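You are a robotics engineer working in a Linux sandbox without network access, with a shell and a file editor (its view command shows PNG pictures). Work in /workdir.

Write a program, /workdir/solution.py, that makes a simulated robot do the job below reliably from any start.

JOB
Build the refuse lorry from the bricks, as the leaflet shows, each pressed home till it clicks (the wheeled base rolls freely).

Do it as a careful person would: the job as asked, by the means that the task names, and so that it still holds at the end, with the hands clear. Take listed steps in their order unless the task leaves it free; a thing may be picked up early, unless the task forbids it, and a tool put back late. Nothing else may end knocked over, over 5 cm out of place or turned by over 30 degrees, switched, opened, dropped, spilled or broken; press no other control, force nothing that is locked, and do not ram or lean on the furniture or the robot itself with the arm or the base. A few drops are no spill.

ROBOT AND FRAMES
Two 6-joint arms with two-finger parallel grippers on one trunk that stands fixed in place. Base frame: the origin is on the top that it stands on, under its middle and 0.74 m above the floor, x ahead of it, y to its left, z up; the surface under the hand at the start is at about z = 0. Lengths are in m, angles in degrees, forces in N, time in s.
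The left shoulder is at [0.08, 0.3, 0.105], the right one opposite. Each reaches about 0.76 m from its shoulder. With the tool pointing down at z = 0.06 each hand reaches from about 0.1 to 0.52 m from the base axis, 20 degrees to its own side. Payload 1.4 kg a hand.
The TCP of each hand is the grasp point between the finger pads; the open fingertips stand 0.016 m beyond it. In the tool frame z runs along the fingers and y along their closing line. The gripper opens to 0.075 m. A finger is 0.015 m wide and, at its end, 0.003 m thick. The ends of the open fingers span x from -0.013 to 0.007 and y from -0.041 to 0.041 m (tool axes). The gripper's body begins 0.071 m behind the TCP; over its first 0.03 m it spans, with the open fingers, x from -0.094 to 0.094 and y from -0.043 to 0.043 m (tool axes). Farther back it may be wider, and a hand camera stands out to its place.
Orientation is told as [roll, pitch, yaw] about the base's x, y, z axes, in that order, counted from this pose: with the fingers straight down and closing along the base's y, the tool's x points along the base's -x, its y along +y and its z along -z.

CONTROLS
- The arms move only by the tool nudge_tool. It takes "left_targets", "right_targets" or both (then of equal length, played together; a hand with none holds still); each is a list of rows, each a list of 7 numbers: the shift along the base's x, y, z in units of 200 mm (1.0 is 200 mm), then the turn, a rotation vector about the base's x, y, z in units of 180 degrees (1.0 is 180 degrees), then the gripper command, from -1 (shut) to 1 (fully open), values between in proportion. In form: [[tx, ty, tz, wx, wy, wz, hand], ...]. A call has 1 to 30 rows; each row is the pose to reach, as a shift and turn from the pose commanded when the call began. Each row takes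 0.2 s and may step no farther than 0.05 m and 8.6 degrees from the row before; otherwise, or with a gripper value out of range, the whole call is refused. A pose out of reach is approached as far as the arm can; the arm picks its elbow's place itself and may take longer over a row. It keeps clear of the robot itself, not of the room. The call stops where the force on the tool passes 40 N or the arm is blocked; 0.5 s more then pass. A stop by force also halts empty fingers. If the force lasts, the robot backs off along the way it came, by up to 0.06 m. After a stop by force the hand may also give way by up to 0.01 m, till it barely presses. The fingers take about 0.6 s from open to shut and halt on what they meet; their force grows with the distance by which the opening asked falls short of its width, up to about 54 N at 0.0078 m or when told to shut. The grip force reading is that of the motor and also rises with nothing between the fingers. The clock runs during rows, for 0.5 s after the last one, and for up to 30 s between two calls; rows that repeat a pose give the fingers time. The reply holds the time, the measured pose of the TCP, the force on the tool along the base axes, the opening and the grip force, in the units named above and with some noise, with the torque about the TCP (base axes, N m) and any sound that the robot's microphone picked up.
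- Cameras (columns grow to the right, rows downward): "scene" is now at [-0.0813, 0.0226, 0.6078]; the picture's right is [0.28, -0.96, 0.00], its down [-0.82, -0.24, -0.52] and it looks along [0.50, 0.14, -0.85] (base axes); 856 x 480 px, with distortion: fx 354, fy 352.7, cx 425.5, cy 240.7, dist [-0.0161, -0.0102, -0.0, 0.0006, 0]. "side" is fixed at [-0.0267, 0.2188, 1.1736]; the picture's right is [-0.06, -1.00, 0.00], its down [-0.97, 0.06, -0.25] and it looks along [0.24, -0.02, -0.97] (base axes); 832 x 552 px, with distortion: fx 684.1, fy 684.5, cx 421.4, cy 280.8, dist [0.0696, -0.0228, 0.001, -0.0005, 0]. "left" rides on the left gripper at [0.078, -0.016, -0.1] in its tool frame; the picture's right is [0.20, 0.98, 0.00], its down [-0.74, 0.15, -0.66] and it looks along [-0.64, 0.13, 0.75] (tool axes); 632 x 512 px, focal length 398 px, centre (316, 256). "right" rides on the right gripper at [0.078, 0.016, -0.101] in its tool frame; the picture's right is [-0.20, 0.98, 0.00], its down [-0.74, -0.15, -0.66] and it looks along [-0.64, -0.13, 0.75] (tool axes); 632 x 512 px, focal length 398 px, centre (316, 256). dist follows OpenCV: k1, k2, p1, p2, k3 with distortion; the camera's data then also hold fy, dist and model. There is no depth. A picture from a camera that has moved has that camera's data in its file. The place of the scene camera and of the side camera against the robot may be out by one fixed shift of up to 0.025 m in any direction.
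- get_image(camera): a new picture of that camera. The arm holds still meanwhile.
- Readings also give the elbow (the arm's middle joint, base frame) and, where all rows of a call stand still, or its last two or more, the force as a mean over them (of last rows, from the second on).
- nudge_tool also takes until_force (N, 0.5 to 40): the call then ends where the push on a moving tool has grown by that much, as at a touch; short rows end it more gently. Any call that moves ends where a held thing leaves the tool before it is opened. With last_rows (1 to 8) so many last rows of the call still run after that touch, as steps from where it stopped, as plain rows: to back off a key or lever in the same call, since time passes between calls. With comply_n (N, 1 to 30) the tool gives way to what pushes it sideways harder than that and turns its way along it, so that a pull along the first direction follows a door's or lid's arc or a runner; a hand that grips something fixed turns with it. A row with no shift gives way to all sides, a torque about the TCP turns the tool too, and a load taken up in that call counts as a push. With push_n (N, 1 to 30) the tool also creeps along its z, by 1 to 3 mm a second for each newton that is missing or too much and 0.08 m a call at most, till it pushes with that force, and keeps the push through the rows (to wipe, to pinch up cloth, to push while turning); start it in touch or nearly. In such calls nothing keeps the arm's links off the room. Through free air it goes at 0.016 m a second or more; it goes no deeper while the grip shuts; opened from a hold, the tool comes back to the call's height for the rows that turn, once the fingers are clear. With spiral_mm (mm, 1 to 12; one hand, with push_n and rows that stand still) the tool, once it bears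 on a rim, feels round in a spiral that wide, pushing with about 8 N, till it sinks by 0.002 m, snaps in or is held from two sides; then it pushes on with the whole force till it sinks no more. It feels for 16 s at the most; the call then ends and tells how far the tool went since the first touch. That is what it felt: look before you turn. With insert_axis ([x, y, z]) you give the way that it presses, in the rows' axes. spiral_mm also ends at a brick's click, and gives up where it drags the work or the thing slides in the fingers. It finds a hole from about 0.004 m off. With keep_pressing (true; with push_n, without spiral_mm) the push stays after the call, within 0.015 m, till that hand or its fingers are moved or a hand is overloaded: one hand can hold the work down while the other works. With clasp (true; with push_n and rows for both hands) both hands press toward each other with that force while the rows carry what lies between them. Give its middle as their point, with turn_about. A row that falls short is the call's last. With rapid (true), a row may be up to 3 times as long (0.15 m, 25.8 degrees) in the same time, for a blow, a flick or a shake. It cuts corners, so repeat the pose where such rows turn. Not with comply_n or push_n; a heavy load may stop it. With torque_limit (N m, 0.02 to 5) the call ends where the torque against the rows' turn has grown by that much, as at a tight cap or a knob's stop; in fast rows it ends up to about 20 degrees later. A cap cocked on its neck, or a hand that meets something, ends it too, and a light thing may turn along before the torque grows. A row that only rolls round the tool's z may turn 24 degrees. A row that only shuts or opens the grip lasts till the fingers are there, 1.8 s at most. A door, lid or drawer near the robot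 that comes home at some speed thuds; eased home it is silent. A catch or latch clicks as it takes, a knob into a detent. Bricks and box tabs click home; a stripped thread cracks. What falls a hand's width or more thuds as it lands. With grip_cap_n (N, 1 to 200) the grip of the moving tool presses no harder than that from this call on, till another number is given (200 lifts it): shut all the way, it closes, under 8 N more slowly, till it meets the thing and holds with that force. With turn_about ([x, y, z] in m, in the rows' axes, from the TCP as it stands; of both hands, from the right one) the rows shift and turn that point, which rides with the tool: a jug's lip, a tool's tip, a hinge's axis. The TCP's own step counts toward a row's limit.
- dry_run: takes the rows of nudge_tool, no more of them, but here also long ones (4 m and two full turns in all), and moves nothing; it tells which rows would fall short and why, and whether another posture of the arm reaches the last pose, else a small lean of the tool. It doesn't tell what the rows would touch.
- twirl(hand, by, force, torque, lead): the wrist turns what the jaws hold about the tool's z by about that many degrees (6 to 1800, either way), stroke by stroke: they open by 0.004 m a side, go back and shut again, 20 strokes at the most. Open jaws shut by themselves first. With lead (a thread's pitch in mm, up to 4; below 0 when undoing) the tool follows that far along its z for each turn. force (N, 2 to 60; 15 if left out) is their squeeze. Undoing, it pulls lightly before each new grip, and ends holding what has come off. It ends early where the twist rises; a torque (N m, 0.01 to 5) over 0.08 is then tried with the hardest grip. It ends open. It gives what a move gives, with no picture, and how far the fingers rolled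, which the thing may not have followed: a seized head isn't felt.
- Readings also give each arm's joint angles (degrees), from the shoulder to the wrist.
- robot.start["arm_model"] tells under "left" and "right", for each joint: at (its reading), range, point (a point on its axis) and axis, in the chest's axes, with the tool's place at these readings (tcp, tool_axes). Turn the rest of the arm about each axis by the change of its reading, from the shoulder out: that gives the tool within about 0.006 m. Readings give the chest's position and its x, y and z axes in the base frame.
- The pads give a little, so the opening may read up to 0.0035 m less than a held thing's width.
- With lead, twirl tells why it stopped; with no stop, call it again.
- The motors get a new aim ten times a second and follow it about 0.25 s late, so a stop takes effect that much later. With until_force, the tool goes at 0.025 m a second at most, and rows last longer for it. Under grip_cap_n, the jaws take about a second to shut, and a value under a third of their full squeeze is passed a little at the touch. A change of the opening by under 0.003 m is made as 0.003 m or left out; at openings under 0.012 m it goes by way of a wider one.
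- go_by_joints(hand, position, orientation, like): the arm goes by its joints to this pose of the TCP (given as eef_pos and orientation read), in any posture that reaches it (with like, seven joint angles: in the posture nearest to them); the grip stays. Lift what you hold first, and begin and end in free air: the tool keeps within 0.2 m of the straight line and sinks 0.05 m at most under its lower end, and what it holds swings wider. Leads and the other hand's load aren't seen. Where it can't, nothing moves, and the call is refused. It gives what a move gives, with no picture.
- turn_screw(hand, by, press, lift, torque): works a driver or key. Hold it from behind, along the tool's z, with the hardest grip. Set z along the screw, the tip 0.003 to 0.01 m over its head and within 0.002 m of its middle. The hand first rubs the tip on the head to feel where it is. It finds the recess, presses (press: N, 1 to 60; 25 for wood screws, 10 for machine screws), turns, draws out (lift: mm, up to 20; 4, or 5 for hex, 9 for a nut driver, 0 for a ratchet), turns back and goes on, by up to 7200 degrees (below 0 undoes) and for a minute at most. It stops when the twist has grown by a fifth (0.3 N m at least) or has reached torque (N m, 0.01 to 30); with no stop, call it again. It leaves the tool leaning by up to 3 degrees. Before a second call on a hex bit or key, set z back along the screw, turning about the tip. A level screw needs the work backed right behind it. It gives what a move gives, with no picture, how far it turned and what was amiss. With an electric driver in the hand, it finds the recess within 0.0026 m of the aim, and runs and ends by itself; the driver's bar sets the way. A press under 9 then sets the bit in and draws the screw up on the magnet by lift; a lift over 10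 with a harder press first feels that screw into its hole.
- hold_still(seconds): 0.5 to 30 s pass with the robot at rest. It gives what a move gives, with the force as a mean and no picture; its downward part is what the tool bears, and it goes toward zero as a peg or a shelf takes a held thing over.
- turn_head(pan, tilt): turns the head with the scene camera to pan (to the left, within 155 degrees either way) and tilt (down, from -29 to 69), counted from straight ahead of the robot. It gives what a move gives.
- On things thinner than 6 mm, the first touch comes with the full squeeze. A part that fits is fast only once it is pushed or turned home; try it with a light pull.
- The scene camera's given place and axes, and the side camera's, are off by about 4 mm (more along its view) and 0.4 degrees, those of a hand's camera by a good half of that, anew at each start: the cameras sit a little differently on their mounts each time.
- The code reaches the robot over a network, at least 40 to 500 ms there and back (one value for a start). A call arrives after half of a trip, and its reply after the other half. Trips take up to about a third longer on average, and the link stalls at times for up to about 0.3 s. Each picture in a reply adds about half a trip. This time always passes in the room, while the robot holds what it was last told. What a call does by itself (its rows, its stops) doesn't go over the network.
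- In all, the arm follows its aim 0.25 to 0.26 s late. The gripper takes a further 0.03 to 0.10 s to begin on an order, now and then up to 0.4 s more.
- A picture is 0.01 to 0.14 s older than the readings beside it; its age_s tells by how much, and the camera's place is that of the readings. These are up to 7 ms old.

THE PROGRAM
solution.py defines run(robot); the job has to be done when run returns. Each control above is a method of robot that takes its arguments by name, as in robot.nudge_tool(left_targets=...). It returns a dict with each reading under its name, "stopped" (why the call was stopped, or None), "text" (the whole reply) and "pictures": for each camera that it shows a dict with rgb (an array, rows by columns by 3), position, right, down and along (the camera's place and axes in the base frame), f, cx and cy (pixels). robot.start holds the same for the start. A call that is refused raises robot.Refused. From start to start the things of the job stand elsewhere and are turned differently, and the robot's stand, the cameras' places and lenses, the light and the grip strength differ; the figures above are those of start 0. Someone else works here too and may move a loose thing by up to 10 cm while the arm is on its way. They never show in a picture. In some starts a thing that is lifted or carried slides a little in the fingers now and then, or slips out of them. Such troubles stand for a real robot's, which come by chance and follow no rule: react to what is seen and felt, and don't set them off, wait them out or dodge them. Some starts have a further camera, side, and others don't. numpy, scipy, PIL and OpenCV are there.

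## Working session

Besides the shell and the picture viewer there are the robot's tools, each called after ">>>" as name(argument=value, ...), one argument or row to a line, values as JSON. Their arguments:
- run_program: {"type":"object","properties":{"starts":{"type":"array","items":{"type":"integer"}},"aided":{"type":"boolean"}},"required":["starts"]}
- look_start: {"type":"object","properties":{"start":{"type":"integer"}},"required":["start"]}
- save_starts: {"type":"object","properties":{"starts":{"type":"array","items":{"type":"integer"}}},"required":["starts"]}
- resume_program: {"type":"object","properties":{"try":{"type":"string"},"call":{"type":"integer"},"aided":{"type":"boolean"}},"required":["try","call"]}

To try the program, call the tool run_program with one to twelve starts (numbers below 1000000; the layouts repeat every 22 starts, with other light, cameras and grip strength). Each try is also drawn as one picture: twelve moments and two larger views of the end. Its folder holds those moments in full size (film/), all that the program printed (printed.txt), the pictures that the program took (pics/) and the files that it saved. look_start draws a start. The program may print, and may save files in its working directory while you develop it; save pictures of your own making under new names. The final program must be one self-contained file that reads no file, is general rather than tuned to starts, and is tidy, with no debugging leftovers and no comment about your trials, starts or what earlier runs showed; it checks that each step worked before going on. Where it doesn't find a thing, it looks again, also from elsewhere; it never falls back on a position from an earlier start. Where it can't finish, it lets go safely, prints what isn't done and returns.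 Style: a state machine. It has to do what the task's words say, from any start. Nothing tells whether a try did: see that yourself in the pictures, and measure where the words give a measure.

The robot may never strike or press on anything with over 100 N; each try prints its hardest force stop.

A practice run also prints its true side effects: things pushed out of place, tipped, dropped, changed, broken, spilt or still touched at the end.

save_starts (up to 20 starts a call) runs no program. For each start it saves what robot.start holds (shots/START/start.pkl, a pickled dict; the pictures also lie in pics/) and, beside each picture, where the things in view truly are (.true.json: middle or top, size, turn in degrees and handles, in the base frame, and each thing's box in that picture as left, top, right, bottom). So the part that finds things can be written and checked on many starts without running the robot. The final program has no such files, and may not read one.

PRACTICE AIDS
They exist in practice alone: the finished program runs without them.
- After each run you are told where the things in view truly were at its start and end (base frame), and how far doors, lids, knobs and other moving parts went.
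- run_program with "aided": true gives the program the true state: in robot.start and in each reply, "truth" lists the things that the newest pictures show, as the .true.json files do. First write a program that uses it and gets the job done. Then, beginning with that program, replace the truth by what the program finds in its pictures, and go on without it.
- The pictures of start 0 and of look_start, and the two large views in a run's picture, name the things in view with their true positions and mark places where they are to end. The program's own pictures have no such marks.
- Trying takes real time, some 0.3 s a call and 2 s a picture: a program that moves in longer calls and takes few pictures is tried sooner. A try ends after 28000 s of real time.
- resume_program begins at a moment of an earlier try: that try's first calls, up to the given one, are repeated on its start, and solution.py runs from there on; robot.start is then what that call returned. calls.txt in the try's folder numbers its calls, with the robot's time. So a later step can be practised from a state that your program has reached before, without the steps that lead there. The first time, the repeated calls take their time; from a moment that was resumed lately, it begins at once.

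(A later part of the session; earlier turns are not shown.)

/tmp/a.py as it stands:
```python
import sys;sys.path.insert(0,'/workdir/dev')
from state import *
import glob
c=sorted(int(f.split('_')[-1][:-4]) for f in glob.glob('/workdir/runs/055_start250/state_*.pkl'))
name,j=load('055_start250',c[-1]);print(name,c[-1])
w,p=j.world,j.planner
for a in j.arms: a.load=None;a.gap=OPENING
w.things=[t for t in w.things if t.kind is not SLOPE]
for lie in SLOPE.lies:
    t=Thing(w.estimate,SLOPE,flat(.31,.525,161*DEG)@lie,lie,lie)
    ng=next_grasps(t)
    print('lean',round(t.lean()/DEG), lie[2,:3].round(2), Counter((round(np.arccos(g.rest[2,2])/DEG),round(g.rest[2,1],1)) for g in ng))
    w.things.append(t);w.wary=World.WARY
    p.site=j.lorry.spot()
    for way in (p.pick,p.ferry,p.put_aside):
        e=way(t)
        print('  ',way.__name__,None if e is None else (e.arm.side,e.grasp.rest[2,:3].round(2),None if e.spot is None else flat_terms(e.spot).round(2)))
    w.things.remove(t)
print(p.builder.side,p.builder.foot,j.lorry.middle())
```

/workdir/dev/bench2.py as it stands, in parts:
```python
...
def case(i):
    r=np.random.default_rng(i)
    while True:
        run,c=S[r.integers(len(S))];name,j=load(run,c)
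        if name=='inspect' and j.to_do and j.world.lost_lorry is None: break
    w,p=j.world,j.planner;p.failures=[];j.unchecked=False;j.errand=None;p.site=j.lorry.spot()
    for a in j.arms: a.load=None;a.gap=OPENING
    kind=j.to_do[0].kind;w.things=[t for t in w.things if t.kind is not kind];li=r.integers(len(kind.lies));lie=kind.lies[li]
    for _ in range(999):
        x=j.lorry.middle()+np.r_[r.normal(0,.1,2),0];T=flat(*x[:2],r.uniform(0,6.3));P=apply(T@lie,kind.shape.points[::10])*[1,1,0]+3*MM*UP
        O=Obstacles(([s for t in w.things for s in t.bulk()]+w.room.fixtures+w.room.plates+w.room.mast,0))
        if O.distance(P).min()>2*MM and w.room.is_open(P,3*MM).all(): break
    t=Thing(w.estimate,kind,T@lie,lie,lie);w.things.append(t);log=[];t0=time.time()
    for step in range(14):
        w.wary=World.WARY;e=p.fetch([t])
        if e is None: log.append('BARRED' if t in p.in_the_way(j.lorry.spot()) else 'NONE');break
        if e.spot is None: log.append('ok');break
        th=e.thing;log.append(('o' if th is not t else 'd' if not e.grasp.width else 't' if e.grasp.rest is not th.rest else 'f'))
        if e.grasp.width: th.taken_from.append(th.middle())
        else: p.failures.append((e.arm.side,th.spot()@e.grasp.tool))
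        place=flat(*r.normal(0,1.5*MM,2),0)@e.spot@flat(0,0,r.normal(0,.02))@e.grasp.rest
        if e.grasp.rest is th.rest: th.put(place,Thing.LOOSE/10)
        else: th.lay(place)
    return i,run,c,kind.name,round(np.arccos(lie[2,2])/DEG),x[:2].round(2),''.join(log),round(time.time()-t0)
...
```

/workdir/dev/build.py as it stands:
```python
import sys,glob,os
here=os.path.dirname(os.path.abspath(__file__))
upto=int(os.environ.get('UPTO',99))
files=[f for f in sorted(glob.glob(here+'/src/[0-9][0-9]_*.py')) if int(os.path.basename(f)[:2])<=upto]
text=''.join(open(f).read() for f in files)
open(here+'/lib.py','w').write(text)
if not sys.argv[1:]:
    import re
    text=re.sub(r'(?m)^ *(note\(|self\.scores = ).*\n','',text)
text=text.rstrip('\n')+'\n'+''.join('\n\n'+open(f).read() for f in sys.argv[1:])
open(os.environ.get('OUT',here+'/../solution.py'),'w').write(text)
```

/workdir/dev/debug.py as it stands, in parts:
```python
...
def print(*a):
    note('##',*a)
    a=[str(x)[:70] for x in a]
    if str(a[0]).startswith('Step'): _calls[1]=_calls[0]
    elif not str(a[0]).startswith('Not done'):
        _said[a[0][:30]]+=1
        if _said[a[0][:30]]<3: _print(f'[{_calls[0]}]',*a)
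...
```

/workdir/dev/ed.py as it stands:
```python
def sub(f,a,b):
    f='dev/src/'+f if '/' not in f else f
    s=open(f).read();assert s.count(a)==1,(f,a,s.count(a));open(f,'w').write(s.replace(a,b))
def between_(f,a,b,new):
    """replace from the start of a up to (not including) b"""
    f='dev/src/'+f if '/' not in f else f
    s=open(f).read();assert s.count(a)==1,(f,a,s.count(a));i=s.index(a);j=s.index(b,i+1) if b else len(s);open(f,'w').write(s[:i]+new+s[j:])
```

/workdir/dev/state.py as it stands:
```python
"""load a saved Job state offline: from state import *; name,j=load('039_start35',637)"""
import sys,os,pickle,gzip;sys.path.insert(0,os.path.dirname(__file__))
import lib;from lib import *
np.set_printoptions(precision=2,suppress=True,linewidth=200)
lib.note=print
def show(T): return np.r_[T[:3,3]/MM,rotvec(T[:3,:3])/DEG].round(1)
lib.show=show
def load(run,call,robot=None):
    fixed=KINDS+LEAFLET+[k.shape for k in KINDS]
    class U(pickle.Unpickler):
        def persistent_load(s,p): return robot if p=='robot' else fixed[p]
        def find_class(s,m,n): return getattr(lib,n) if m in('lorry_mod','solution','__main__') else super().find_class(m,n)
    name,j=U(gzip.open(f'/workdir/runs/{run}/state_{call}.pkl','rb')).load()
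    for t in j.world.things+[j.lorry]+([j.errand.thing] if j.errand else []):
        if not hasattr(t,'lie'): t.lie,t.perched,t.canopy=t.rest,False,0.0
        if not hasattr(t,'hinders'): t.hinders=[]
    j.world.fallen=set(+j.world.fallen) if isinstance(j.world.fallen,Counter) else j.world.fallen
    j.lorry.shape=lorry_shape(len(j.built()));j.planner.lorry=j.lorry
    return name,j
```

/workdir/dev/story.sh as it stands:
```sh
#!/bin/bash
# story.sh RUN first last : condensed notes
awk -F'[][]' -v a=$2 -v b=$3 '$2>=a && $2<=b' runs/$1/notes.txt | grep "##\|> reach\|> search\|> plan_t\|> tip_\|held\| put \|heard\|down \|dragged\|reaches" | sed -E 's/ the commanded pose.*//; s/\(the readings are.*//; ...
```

```bash
cd /workdir; sed -i -E "s/sub\('([0-9]+_[a-z]+)'/sub('\1.py'/" /tmp/e.py; python3 /tmp/e.py; OUT=/tmp/x.py python3 dev/build.py; export OMP_NUM_THREADS=1; python3 /tmp/a.py | grep -A1 lean; ls shots/16 shots/16/pics
```

```text
lean 0 [0. 0. 1.] Counter({(0, np.float64(0.0)): 2})
   pick ('left', array([0., 0., 1.]), None)
--
lean 90 [ 0. -1.  0.] Counter({(10, np.float64(-0.2)): 5, (0, np.float64(0.0)): 3})
   pick ('left', array([0., 0., 1.]), array([0.31, 0.58, 0.85]))
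--
lean 180 [ 0.  0. -1.] Counter({(100, np.float64(-1.0)): 18, (100, np.float64(1.0)): 16, (90, np.float64(-1.0)): 9, (90, np.float64(1.0)): 9})
   pick ('left', array([ 0., -1., -0.]), array([0.31, 0.58, 0.85]))
--
lean 128 [ 0.   -0.78 -0.62] Counter({(100, np.float64(-1.0)): 54, (90, np.float64(-1.0)): 43})
   pick ('left', array([ 0., -1.,  0.]), array([0.27, 0.55, 0.89]))
--
lean 139 [ 0.    0.66 -0.75] Counter({(55, np.float64(0.8)): 14, (45, np.float64(0.7)): 7})
   pick None
--
lean 90 [-1.  0.  0.] Counter({(10, np.float64(0.0)): 5, (0, np.float64(0.0)): 3})
   pick None
shots/16:
pics
start.pkl

shots/16/pics:
000_left.json
000_left.png
000_left.true.json
000_right.json
000_right.png
000_right.true.json
000_scene.json
000_scene.png
000_scene.true.json
000_side.json
000_side.png
000_side.true.json
```

>>> look_start(
  start=16,
)

```text
t: 0.0
left_eef_pos: [0.3983, 0.294, 0.1233]
left_orientation: [-0.7, 0.5, 0.2]
left_contact_force: [-0.9, -0.1, 0.3]
left_moment: [-0.02, 0.01, 0.04]
left_finger_gap: 0.075
left_finger_force: 0.1
left_joint angles: [0.5, 25.3, 0.0, 74.0, 81.2, 89.3, 0.7]
left_elbow: [0.1931, 0.299, 0.3439]
right_eef_pos: [0.3979, -0.2947, 0.1184]
right_orientation: [0.7, 0.6, -0.2]
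right_contact_force: [-0.2, -0.8, 0.3]
right_moment: [0.0, -0.01, 0.01]
right_finger_gap: 0.075
right_finger_force: 0.1
right_joint angles: [0.5, 25.3, 0.0, 75.2, 80.2, 89.3, 0.7]
right_elbow: [0.1929, -0.299, 0.3441]
chest position: [0.0003, -0.0002, 0.105]
chest axes: [[1.0, -0.0003, 0.0008], [0.0003, 1.0, 0.0032], [-0.0008, -0.0032, 1.0]]
head pan, tilt: [16.4, 59.3]
pictures: runs/056_start16/pics/000_scene.png, runs/056_start16/pics/000_right.png, runs/056_start16/pics/000_left.png, runs/056_start16/pics/000_side.png
```

View /workdir/runs/056_start16/pics/000_scene.png

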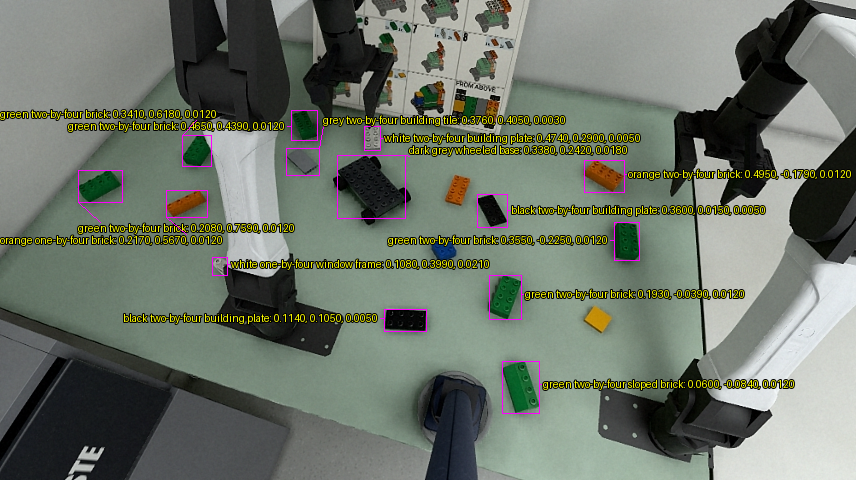

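```bash
cd /workdir; ls runs/04[0-6]_start60 runs/046_start104; grep -h -i "window" runs/046_start104/printed.txt | head; python3 - <<'E'
import json
for c in ('scene','side','left'):
    d=json.load(open(f'/workdir/shots/16/pics/000_{c}.true.json'))
    d=d if isinstance(d,list) else d.get('things',d)
    for t in d:
        if 'window' in json.dumps(t): print(c,t)
E
cat dev/src/44_room.py | sed -n 1,101p
```

```text
runs/040_start60:
calls.txt
film
film.png
map.pkl
notes.txt
pics
printed.txt
solution.py
start.pkl
state_109.pkl
state_119.pkl
state_143.pkl
state_153.pkl
state_173.pkl
state_203.pkl
state_223.pkl
state_249.pkl
state_266.pkl
state_277.pkl
state_294.pkl
state_305.pkl
state_329.pkl
state_356.pkl
state_375.pkl
state_403.pkl
state_423.pkl
state_429.pkl
state_467.pkl
state_496.pkl
state_523.pkl
state_542.pkl
state_553.pkl
state_577.pkl
state_581.pkl
state_615.pkl
state_633.pkl
state_643.pkl
state_645.pkl
state_647.pkl
state_649.pkl
state_652.pkl
state_655.pkl
state_658.pkl
state_661.pkl
state_664.pkl
state_667.pkl
state_670.pkl
state_673.pkl
state_676.pkl
state_679.pkl
state_682.pkl
state_685.pkl
state_688.pkl
state_691.pkl
state_694.pkl
state_697.pkl
state_700.pkl
state_703.pkl
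state_706.pkl
state_709.pkl
state_83.pkl

runs/042_start60:
calls.txt
film
film.png
pics
printed.txt
solution.py

runs/043_start60:
calls.txt
film
film.png
printed.txt
solution.py

runs/044_start60:
calls.txt
film
film.png
printed.txt
solution.py

runs/045_start60:
calls.txt
film
film.png
pics
printed.txt
solution.py

runs/046_start104:
calls.txt
film
film.png
map.pkl
notes.txt
pics
printed.txt
solution.py
start.pkl
state_138.pkl
state_154.pkl
state_164.pkl
state_179.pkl
state_189.pkl
state_216.pkl
state_247.pkl
state_271.pkl
state_297.pkl
state_320.pkl
state_331.pkl
state_369.pkl
state_373.pkl
state_384.pkl
state_403.pkl
state_432.pkl
state_452.pkl
state_480.pkl
state_503.pkl
state_546.pkl
state_563.pkl
state_610.pkl
state_627.pkl
state_725.pkl
state_744.pkl
state_748.pkl
state_780.pkl
state_800.pkl
state_810.pkl
state_819.pkl
state_832.pkl
state_839.pkl
state_846.pkl
state_853.pkl
state_859.pkl
state_862.pkl
state_871.pkl
[810] grip: the window frame is stuck fast
[832] grip: the window frame is stuck fast
[862] decide: no hand can get at the window frame
scene {'name': 'white one-by-four window frame', 'centre': [0.108, 0.399, 0.021], 'size': [0.064, 0.016, 0.043], 'yaw': 78.0, 'tilt': 0, 'foot_top_z': [0.0, 0.042], 'box': [212, 257, 227, 275]}
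side {'name': 'white one-by-four window frame', 'centre': [0.108, 0.399, 0.021], 'size': [0.064, 0.016, 0.043], 'yaw': 78.0, 'tilt': 0, 'foot_top_z': [0.0, 0.042], 'box': [425, 390, 463, 414]}
left {'name': 'white one-by-four window frame', 'centre': [0.108, 0.399, 0.021], 'size': [0.064, 0.016, 0.043], 'yaw': 78.0, 'tilt': 0, 'foot_top_z': [0.0, 0.042]}


# ---------------------------------------------------------------- the room

class Trouble(Exception):
    """A step did not go as planned."""


class Bump(Trouble):
    """An arm was stopped by something that it met."""


class Room:
    """The table, the walls round it, the leaflet and the robot's own fixed parts, from the head's pictures."""

    CELL, SURE = 4 * MM, 8 * MM
    LEAFLET_WIDTH, LEAFLET_DEPTH, LEAFLET_HEIGHT = 0.42, 0.149, 0.257
    BINS_HEIGHT = 0.22

    def __init__(self, views, feet):
        self.views, self.feet = views, feet
        self.doubt = 30 * MM
        self.plates = [box((-0.036, -0.101, 0), (0.036, 0.101, 0.01)).moved(shift(*foot[:2])) for foot in feet]
        self.mast = [box((-0.045, -0.045, 0), (0.045, 0.045, 0.09)), box((-0.03, -0.03, 0), (0.03, 0.03, 0.6)),
                     box((-0.17, -0.1, 0.5), (0.06, 0.1, 0.75))]
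        self.measure()

    def is_table(self, points):
        return np.any([view.sample(view.colours["table"], points) for view in self.views], axis=0)

    def measure(self):
        axis = np.arange(-1.2, 1.2, self.CELL)
        grid = np.dstack(np.meshgrid(axis, axis, indexing="ij") + (np.zeros((len(axis),) * 2),))
        mask = cv2.morphologyEx(self.is_table(grid).astype(np.uint8), cv2.MORPH_OPEN, np.ones((4, 4)))
        _, labels, stats, _ = cv2.connectedComponentsWithStats(mask)
        largest = 1 + stats[1:, cv2.CC_STAT_AREA].argmax()
        points = grid[labels == largest]
        turn = wrap(cv2.minAreaRect(points[:, :2].astype(np.float32))[2] * DEG, np.pi / 2)
        self.frame = flat(0, 0, turn)
        self.low, self.high = np.percentile(apply(inv(self.frame), points), [0.1, 99.9], axis=0)
        if not 0.5 < (self.high - self.low)[:2].min() <= (self.high - self.low)[:2].max() < 1.8:
            raise Trouble("the table's edges are not clear to see")
        self.fixtures = self.walls() + [self.find_leaflet()]

    def walls(self):
        """The edges away from the robot count as walls; behind the left arm stand bins, higher than the table."""
        own = apply(inv(self.frame), self.feet)
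        walls = [box((-2, 0, -2), (self.low[0], 2, self.BINS_HEIGHT)).moved(self.frame)]
        for axis, sign in itertools.product((0, 1), (-1, 1)):
            edge = (self.high if sign > 0 else self.low)[axis]
            if sign > 0 or own[:, axis].min() - edge > 0.25:
                low, high = np.full(3, -2.0), np.full(3, 2.0)
                (low if sign > 0 else high)[axis] = edge
                walls.append(box(low, high).moved(self.frame))
        return walls

    def on_table(self, points, inset=0.0):
        local = apply(inv(self.frame), points)[..., :2]
        return ((local > self.low[:2] + inset) & (local < self.high[:2] - inset)).all(-1)

    def is_open(self, points, margin=0.0):
        """Which of these points on the table have nothing fixed within the margin."""
        fixed = Obstacles((self.fixtures + self.plates + self.mast, margin))
        level = points.reshape(-1, 3) * [1, 1, 0] + 5 * MM * UP
        return self.on_table(points, margin) & (fixed.distance(level) > 0).reshape(points.shape[:-1])

    def find_leaflet(self):
        """Its foot is the stretch of its width that has the table before it and hides the table behind it."""
        xs, ys = np.arange(0.15, 1.0, self.CELL), np.arange(-1.0, 1.0, self.CELL)
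        grid = np.dstack(np.meshgrid(xs, ys, indexing="ij") + (np.zeros((len(xs), len(ys))),))
        span = int(self.LEAFLET_WIDTH / self.CELL)
        best = (-1, None)
        for turn in np.arange(-30, 30.1, 1.0) * DEG:
            points = grid @ rz(turn).T
            table = self.is_table(points)
            hidden = ~table & self.on_table(points, 0.01)
            step = cv2.blur((table[:-2] & hidden[2:]).astype(np.float32), (span, 2))
            i, j = np.unravel_index(step.argmax(), step.shape)
            best = max(best, (step[i, j], pose(rz(turn), points[i + 1, j])), key=lambda found: found[0])
        if best[0] < 0.35:
            raise Trouble("the leaflet is not in sight")
        half = self.LEAFLET_WIDTH / 2 + 10 * MM
        side = [(-10 * MM, 0), (self.LEAFLET_DEPTH - 10 * MM, self.LEAFLET_HEIGHT), (0.3, self.LEAFLET_HEIGHT), (0.3, 0)]
        return Solid([(x, y, z) for x, z in side for y in (-half, half)]).moved(best[1])

    def register(self, things):
        """Shifts the head's camera so that the bright parts fall on their colours, then measures anew."""
        bright = [thing for thing in things if thing.kind.hue != "plain"]
        if len(bright) < 5:
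            return
        steps = np.arange(-33, 34, 3) * MM
        shifts = np.array(list(itertools.product(steps, repeat=3)))
        votes = np.zeros(len(shifts))
        for view, colour in itertools.product(self.views, {thing.kind.colour for thing in bright}):
            soft = cv2.GaussianBlur(view.colours[colour].astype(np.float32), (0, 0), 5)
            for thing in (thing for thing in bright if thing.kind.colour == colour):
                votes += view.sample(soft, apply(thing.place(), UP * thing.kind.height * 0.6) - shifts)
        for view in self.views:
            view.camera = shift(*shifts[votes.argmax()]) @ view.camera
        self.doubt = self.SURE
        self.measure()
```

```bash
cd /workdir; for r in 042 043 044 045; do echo "== $r"; tail -n 32 runs/${r}_start60/solution.py | cut -c1-170; tail -n 25 runs/${r}_start60/printed.txt | cut -c1-170; done 2>/dev/null | head -220
```

```text
== 042
import numpy as np, cv2
def run(robot):
    def go(rows):
        r=robot.nudge_tool(left_targets=rows)
        print(r['left_eef_pos'],r['left_orientation'],r['left_contact_force'],r['left_finger_gap'],r['stopped'])
        robot.get_image(camera='left')
    print(robot.start['left_eef_pos'])
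    go([[0.006*k/0.2/3,0,0,0,0,0,-1] for k in (1,2,3,4,5,6,6,6)])
    go([[0.006*k/0.2/3,0,0,0,0,0,-1] for k in (1,2,3,4,5,6,6,6)])
    go([[0,0,0.005*k/0.2,0,0,0,-1] for k in (1,2,3,4,5,6,6,6)])
    robot.turn_head(pan=70,tilt=55)
    robot.get_image(camera='scene')
[0.1021, 0.4326, 0.0236]
[0.1034, 0.4321, 0.0235] [5.6, 31.0, 77.6] [-8.1, -1.7, -0.3] 0.0148 None
[0.1047, 0.4319, 0.0235] [6.9, 31.4, 75.9] [-14.1, -2.6, -0.4] 0.0151 None
[0.1051, 0.4316, 0.0253] [7.1, 31.4, 75.6] [-17.8, -11.1, -21.0] 0.0151 None
== 043
import numpy as np, cv2
def run(robot):
    p0=np.array(robot.start['left_eef_pos'])
    def go(d,w=(0,0,0),n=8):
        d=np.array(d)/1000/0.2;w=np.array(w)/180
        rows=[[*(d*min(k/n,1)),*(w*min(k/n,1)),-1] for k in range(1,n+4)]
        r=robot.nudge_tool(left_targets=[[float(x) for x in row] for row in rows])
        print((1000*(r['left_eef_pos']-p0)).round(1),r['left_orientation'],r['left_contact_force'],r['left_finger_gap'],bool(r['stopped']))
        return r
    for d in ((4,20,0),(-20,0,0),(30,0,0)):
        print(d);tot=np.zeros(3)
        for k in range(5):
            r=go(d)
            tot+=d
            if r['stopped']: tot=1000*(r['left_eef_pos']-p0);break
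            if np.linalg.norm(r['left_eef_pos']-p0)>0.025: return
        go(-tot)
(4, 20, 0)
[-0.4  1.  -0.1] [5.4, 34.2, 78.4] [-2.0, -11.2, -0.3] 0.0148 False
[-0.1  2.  -0.2] [5.5, 39.1, 78.4] [-5.0, -22.4, -6.1] 0.0148 False
[-0.1  1.7 -0.5] [5.3, 42.4, 78.2] [-2.0, -3.9, 1.1] 0.0148 True
[ 0.   1.5 -0.5] [5.3, 42.4, 78.2] [-0.6, 1.3, 0.5] 0.0148 False
(-20, 0, 0)
[-2.7  1.5 -0.5] [4.2, 41.6, 80.0] [10.7, 3.7, 1.3] 0.0148 False
[-4.8  0.7 -1.1] [2.2, 40.7, 83.5] [17.7, 1.0, 3.3] 0.0151 False
[-6.8 -0.4 -2.1] [-0.3, 40.6, 86.8] [23.2, 3.0, 3.5] 0.0158 False
[-10.1   0.   -2.5] [-1.8, 40.1, 89.1] [32.2, -3.8, 3.8] 0.0162 False
[-8.  -1.  -2.1] [-2.2, 40.0, 91.5] [4.1, -0.8, 3.0] 0.0162 True
[-5.5 -1.6 -2. ] [0.1, 40.0, 93.1] [1.3, -1.5, -0.5] 0.0158 False
(30, 0, 0)
[-2.9 -1.8 -1.9] [4.0, 39.4, 89.9] [-12.2, -3.4, 0.3] 0.0148 False
[-0.5 -2.2 -1.9] [6.5, 40.0, 84.0] [-22.8, -4.4, 0.1] 0.0148 False
[-1.4 -1.6 -1.9] [8.4, 40.8, 81.3] [-4.1, 0.2, 1.8] 0.0151 True
[-1.8 -1.6 -1.7] [8.0, 40.8, 80.8] [-4.7, -2.1, -0.4] 0.0151 False
== 044
import numpy as np, cv2
def run(robot):
    p0=np.array(robot.start['left_eef_pos'])
    def say(r): print((1000*(r['left_eef_pos']-p0)).round(1),r['left_orientation'],r['left_contact_force'],r['left_finger_gap'],bool(r['stopped']))
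    def go(d,w=(0,0,0),n=8):
        d=np.array(d)/1000/0.2;w=np.array(w)/180
        rows=[[*(d*min(k/n,1)),*(w*min(k/n,1)),-1] for k in range(1,n+4)]
        r=robot.nudge_tool(left_targets=[[float(x) for x in row] for row in rows]);say(r)
    go((4,20,0));go((4,20,0));go((1,8,0))
    for k in range(2): say(robot.hold_still(seconds=30))
    for k in range(4):
        rows=[[s*0.11,0,0,0,0,0,-1] for s in (1,1,1,0,-1,-1,-1,0)*3]
        say(robot.nudge_tool(left_targets=rows))
[-0.4  1.  -0.1] [5.4, 34.2, 78.4] [-2.0, -11.2, -0.3] 0.0148 False
[-0.1  2.  -0.2] [5.5, 39.1, 78.4] [-5.0, -22.4, -6.1] 0.0148 False
[ 0.   2.5 -0.2] [5.6, 41.2, 78.4] [-6.5, -28.1, -8.7] 0.0148 False
[-0.1  2.6  0. ] [5.5, 41.9, 78.5] [-5.5, -30.1, -10.9] 0.0148 False
[-0.2  2.8  0.1] [5.3, 42.0, 78.3] [-7.7, -30.4, -10.1] 0.0148 False
[ 0.7  1.6 -0.2] [6.0, 42.3, 78.3] [-2.6, -4.0, 1.9] 0.0148 True
[ 0.6  2.  -0.2] [5.2, 41.6, 79.0] [-1.9, 1.8, 1.5] 0.0148 False
[ 0.4  2.1 -1. ] [5.1, 41.5, 78.8] [-3.2, 2.1, 1.3] 0.0148 False
[ 0.3  2.2 -1.3] [5.1, 41.5, 79.0] [-2.8, -1.6, 0.1] 0.0148 False
== 045
import numpy as np, cv2
def run(robot):
    p0=np.array(robot.start['left_eef_pos'])
    def say(r): print((1000*(r['left_eef_pos']-p0)).round(1),r['left_orientation'],r['left_contact_force'],r['left_finger_gap'],bool(r['stopped']))
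    def go(d,w=(0,0,0),n=8,g=-1):
        d=np.array(d)/1000/0.2;w=np.array(w)/180
        rows=[[*(d*min(k/n,1)),*(w*min(k/n,1)),g] for k in range(1,n+4)]
        r=robot.nudge_tool(left_targets=[[float(x) for x in row] for row in rows]);say(r);return r
    go((0,0,0),g=-0.15);go((0,0,24),g=-0.15);go((-2,-10,0),g=-0.15);go((0,0,0));robot.get_image(camera='left')
    for s in (1,-1,1):
        for k in range(6):
            r=go((s*14,-s*3,0),(s*0.8,s*4,0))
            if r['stopped']: break
            if abs(r['left_eef_pos'][0]-p0[0])>0.03: robot.get_image(camera='left');return
        robot.get_image(camera='left')
[ 0.1 -0.1  0. ] [5.2, 31.0, 78.2] [-0.5, 0.6, 0.1] 0.0317 False
[-0.5 -3.6 18.5] [5.3, 31.9, 78.3] [0.0, -0.7, -1.4] 0.0317 False
[-1.6 -7.1 21.2] [5.2, 31.1, 78.2] [0.0, 2.2, -0.1] 0.0317 False
[-1.1 -7.3 21.2] [5.1, 31.1, 78.3] [0.1, 2.0, -0.4] 0.0144 False
[ 1.4 -7.2 20.7] [10.2, 30.2, 79.9] [-8.0, 2.7, 0.2] 0.0148 False
[ 4.7 -7.5 21.7] [18.9, 28.9, 82.8] [-11.5, 1.0, 0.8] 0.0155 False
[ 8.1 -7.5 22.3] [27.0, 27.6, 84.9] [-14.3, 1.9, 0.2] 0.0158 False
[11.8 -8.3 22.4] [33.3, 27.4, 85.8] [-19.4, 0.7, -0.2] 0.0148 False
[16.  -7.8 23.8] [39.4, 28.3, 85.8] [-26.1, -0.9, -9.8] 0.014 False
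[ 69.2 -26.4  25.5] [30.9, 29.2, 90.9] [-1.3, -0.3, 0.3] 0.0 True
[ 54.8 -24.5  25.5] [28.0, 30.8, 89.2] [2.0, 1.0, -1.5] 0.0 False
```

```bash
cd /workdir; export OMP_NUM_THREADS=1; sed -e 's/kind=j.to_do\[0\].kind;/kind=SLOPE;/' -e 's/li=r.integers(len(kind.lies))/li=4 if i%3 else r.integers(len(kind.lies))/' dev/bench2.py > /tmp/b3.py; time python3 /tmp/b3.py 0 48
```

```text
21 049_start130 660 green sloped brick 139 [0.27 0.28] oBARRED 2
28 054_start240 1010 green sloped brick 139 [0.26 0.34] NONE 1
36 049_start137 463 green sloped brick 90 [0.37 0.35] oBARRED 1
[('ftok', 22), ('tok', 10), ('dftok', 4), ('ftfok', 2), ('tftok', 2), ('oBARRED', 2), ('tftfok', 1), ('dftftok', 1), ('NONE', 1), ('fttok', 1), ('ttok', 1), ('dtok', 1)] 48
real	0m13.195s
user	0m24.618s
sys	0m0.275s
```

```bash
cd /workdir; cat dev/res.py; cat dev/debug.py; grep -n "" runs/055_start250/calls.txt | sed -n '858,866p' | cut -c1-140; bash dev/story.sh 055_start250 830 895 160
```

```text
RESUME=('046_start101',599)
_go0=_go
def _go(j,name):
    for a in j.arms: a.trail,a.chance=[],np.random.default_rng(0)
    j.reach=lambda:None
    _go0(j,name)
    _print(open('notes.txt').read()[-1500:])
import pickle,time
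np.set_printoptions(precision=2,suppress=True,linewidth=200,legacy='1.25')
def show(T): return np.r_[T[:3,3]/MM,rotvec(T[:3,:3])/DEG].round(1)
_log=open('notes.txt','w');_calls=[0,60]
_print=print;_said=Counter()
def note(*a): a and _print(f"[{_calls[0]}]",*[tuple(map(float,x)) if isinstance(x,(tuple,list)) and x and isinstance(x[0],float) else x for x in a],file=_log,flush=True)
def print(*a):
    note('##',*a)
    a=[str(x)[:70] for x in a]
    if str(a[0]).startswith('Step'): _calls[1]=_calls[0]
    elif not str(a[0]).startswith('Not done'):
        _said[a[0][:30]]+=1
        if _said[a[0][:30]]<3: _print(f'[{_calls[0]}]',*a)
SAVE=('bring','inspect','recover')
RESUME=None
_fixed={id(x):i for i,x in enumerate(KINDS+LEAFLET+[k.shape for k in KINDS])}
class _P(pickle.Pickler):
    def persistent_id(s,o): return 'robot' if isinstance(o,_Counted) else _fixed.get(id(o))
def _save(j,name):
    views=j.world.room.views if j.world.room else None
    try:
        if views:
            import copy,gzip
            j.world.room.views=[copy.copy(v) for v in views]
            for v in j.world.room.views: v.rgb=v.smooth=None
        import gzip
        with gzip.open(f'state_{_calls[0]}.pkl','wb',1) as f: _P(f).dump((name,j))
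    except Exception as e: note('save failed',repr(e))
    finally:
        if views: j.world.room.views=views
def _load(path,robot):
    fixed=KINDS+LEAFLET+[k.shape for k in KINDS]
    class U(pickle.Unpickler):
        def persistent_load(s,p): return robot if p=='robot' else fixed[p]
        def find_class(s,m,n): return globals()[n] if isinstance(globals().get(n),type) and globals()[n].__module__==Job.__module__ else super().find_class(m,n)
    return U(__import__('gzip').open(path,'rb')).load()
def _wrap(name):
    f=getattr(Job,name)
    def g(self):
        e=self.errand
        note('>',name,round(time.process_time()),*((e.arm.side,e.thing.kind.name,flat_terms(e.thing.spot())*[1,1,1/DEG],'PERCHED' if e.thing.perched else '','tilt',round(np.arccos(-e.grasp.tool[2,2])/DEG),'w',e.grasp.width,'to',None if e.spot is None else flat_terms(e.spot)*[1,1,1/DEG]) if name=='reach' else ()))
        if name in SAVE: _save(self,name)
        r=f(self)
        if name=='study_base': pickle.dump(dict(heads=[(v.rgb,v.camera,v.focal,v.centre) for v in self.world.room.views],things=[(t.kind.name,t.place()) for t in self.world.things]),open('map.pkl','wb'))
        return r
    g.__name__=name;setattr(Job,name,g)
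for _n in 'view_room search study_base decide choose_part prepare_site reach drag descend grip put_down bring lower align press start_over try_lifting tamp release inspect recover plan_tipping tip_out finish'.split():
    if hasattr(Job,_n): _wrap(_n)
class _Cap(BaseException): pass
class _Counted:
    def __init__(s,r): s._r=r
    def __getattr__(s,n):
        f=getattr(s._r,n)
        if n in('start','Refused'): return f
        def g(**k):
            _calls[0]+=1
            if _calls[0]-_calls[1]>300: raise _Cap
            r=f(**k)
            if 'heard' in r.get('text',''): note('  ',n,[l for l in r['text'].split('\n') if 'heard' in l])
            if n=='dry_run' and 'every row is in reach' not in r['text']: note('  dry',len(list(k.values())[0]),[l[:200] for l in r['text'].split('\n') if 'row' in l][:1])
            if r.get('stopped') or (n!='dry_run' and 'out of reach' in r['text']): note('!!',n,[l for l in r['text'].split('\n') if not l.startswith(('left_','right_','chest','head','truth'))])
            return r
        return g
def run(robot):
    import sys,types
    if Job.__module__ not in sys.modules or getattr(sys.modules[Job.__module__],'Job',None) is not Job:
        m=types.ModuleType('lorry_mod');m.__dict__.update(globals());sys.modules['lorry_mod']=m
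        for c in [c for c in globals().values() if isinstance(c,type) and c.__module__==Job.__module__]: c.__module__='lorry_mod'
    if RESUME:
        name,j=_load('/workdir/runs/%s/state_%d.pkl'%RESUME,_Counted(robot));_calls[:]=RESUME[1],RESUME[1]
        return _go(j,name)
    pickle.dump({k:(v if k!='pictures' else {c:{a:b for a,b in p.items() if a!='rgb'} for c,p in v.items()}) for k,v in robot.start.items()},open('start.pkl','wb'))
    _go(Job(_Counted(robot)),'view_room')
def _go(j,name):
    try: j.run(getattr(j,name))
    except _Cap: _print('CAP')
    _print('placed',20-len(j.to_do),'clicks',j.world.clicks,'calls',_calls[0],'cpu',round(time.process_time()))
858:858 1516.3 s nudge_tool
859:859 1516.4 s get_image
860:860 1519.8 s nudge_tool
861:861 1520.0 s get_image
862:862 1521.7 s go_by_joints
863:863 1523.4 s nudge_tool
864:864 1523.5 s get_image
865:865 1524.2 s dry_run
866:866 1530.9 s nudge_tool
[830] ## bring: test drop
[831] ## The green sloped brick has fallen.
[833] > search
[846] > plan_tipping
[846] > reach left wheeled base [ 0.32 0.16 -112.04] tilt 0 w 0.064 to [ 0.32 0.16 -112.04]
[855] down [ 37.8 -15. -51.3 -1.2 12.9 -1.4] [-7.4 4.9 30. ]
[855] ## descend: the fingers did not get down beside the wheeled base
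[859] > reach left green sloped brick [ 0.26 0.25 -42.4 ] PERCHED tilt 18 w 0.064 to [ 0.37 0.36 100.95]
[861] ## reach: the green sloped brick is not where it was
[864] > reach left green sloped brick [ 0.27 0.27 -66.07] tilt 32 w 0.064 to [ 0.39 0.36 -19.54]
[871] down [ 2.5 1.4 0.9 -0.3 0.7 0.5] [ 0.4 -0.6 1.3]
[874] held 0.0626 0.78 [-0.3 1.2 2.1 1.4 -0.4 0.2]
[874] > put_down 96
[878] put [ 1.2 -0.7 0.5 -0.3 0.1 0.4] [0.2 0.1 2.8]
[881] > reach left green sloped brick [ 0.39 0.36 -20.17] tilt 0 w 0.064 to [ 0.27 0.55 -128.8 ]
[886] down [ 0.9 0.1 0.5 -0.2 -0. 0.1] [0.2 0.4 1.7]
[889] held 0.063 0.7 [-0.5 -0.3 1.2 0.8 -0. 0.1]
[889] > put_down 97
[892] put [-0. -2.3 -1.9 0.2 0. 0.2] [0.6 0. 3.6]
[895] > reach left green sloped brick [ 0.27 0.55 -132.78] tilt 0 w 0.064 to [ 0.31 0.52 161.99]
```

```bash
cd /workdir; cat > /tmp/res.py <<'E'
RESUME=('055_start250',861)
_go0=_go
def _go(j,name):
    n=len(j.to_do);ins=j.inspect
    _calls[1]=_calls[0]-150
    def inspect():
        ins();return None
    inspect.__name__='inspect';j.inspect=inspect
    _go0(j,name)
E
python3 dev/build.py dev/debug.py /tmp/res.py
```

```text
(no output)
```

>>> resume_program(
  try="055_start250",
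  call=861,
)

```text
start 250: the program ran to its end; ended at 1620 s after 70 calls; force stops 0; side effects: none; picture: runs/057_start250/film.png
truly, at the start (base frame, m): dark grey wheeled base middle [0.312, 0.183, 0.018], turned -84.0 degrees; green two-by-four brick middle [0.269, 0.365, 0.012], turned 37.0 degrees; green two-by-four brick middle [0.419, 0.178, 0.012], turned -63.0 degrees; black two-by-four building plate middle [0.174, 0.113, 0.005], turned 4.0 degrees; black two-by-four building plate middle [0.28, -0.131, 0.005], turned 144.0 degrees; orange two-by-four brick middle [0.417, 0.063, 0.012], turned 42.0 degrees; white two-by-four building plate middle [0.592, 0.463, 0.005], turned 133.0 degrees; white two-by-four building plate middle [0.196, 0.31, 0.005], turned -89.0 degrees; green two-by-four brick middle [0.414, 0.295, 0.012], turned -25.0 degrees; green two-by-four brick middle [0.245, 0.691, 0.012], turned -128.0 degrees; green two-by-four sloped brick middle [0.172, 0.212, 0.012], turned -127.0 degrees; green two-by-four brick middle [0.21, -0.232, 0.012], turned -96.0 degrees; orange one-by-four brick middle [0.103, 0.558, 0.012], turned 35.0 degrees; orange one-by-four brick middle [0.142, 0.41, 0.012], turned 27.0 degrees; white one-by-four window frame middle [0.202, 0.569, 0.021], turned 55.0 degrees; grey two-by-four building tile middle [0.226, 0.459, 0.003], turned -159.0 degrees
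truly, at the end (base frame, m): dark grey wheeled base middle [0.34, 0.199, 0.018], turned -113.0 degrees; green two-by-four brick middle [0.355, 0.193, 0.044], turned -113.0 degrees; green two-by-four brick middle [0.355, 0.193, 0.069], turned 67.0 degrees; black two-by-four building plate middle [0.359, 0.243, 0.037], turned 157.0 degrees; black two-by-four building plate middle [0.322, 0.155, 0.037], turned 157.0 degrees; orange two-by-four brick middle [0.322, 0.155, 0.05], turned -23.0 degrees; white two-by-four building plate middle [0.347, 0.214, 0.057], turned -23.0 degrees; white two-by-four building plate middle [0.334, 0.184, 0.057], turned -23.0 degrees; green two-by-four brick middle [0.326, 0.205, 0.044], turned 67.0 degrees; green two-by-four brick middle [0.326, 0.205, 0.069], turned -113.0 degrees; green two-by-four sloped brick middle [0.347, 0.214, 0.089], turned 67.0 degrees; green two-by-four brick middle [0.21, -0.232, 0.012], turned -96.0 degrees; orange one-by-four brick middle [0.103, 0.558, 0.012], turned 35.0 degrees; orange one-by-four brick middle [0.142, 0.41, 0.012], turned 27.0 degrees; white one-by-four window frame middle [0.202, 0.569, 0.021], turned 55.0 degrees; grey two-by-four building tile middle [0.226, 0.459, 0.003], turned -159.0 degrees
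[867] reach: the left arm has no free way
placed 10 clicks 10 calls 931 cpu 5
```

```bash
cd /workdir; python3 dev/build.py dev/debug.py; rm -rf dev/src_058; cp -r dev/src dev/src_058
```

```text
(no output)
```

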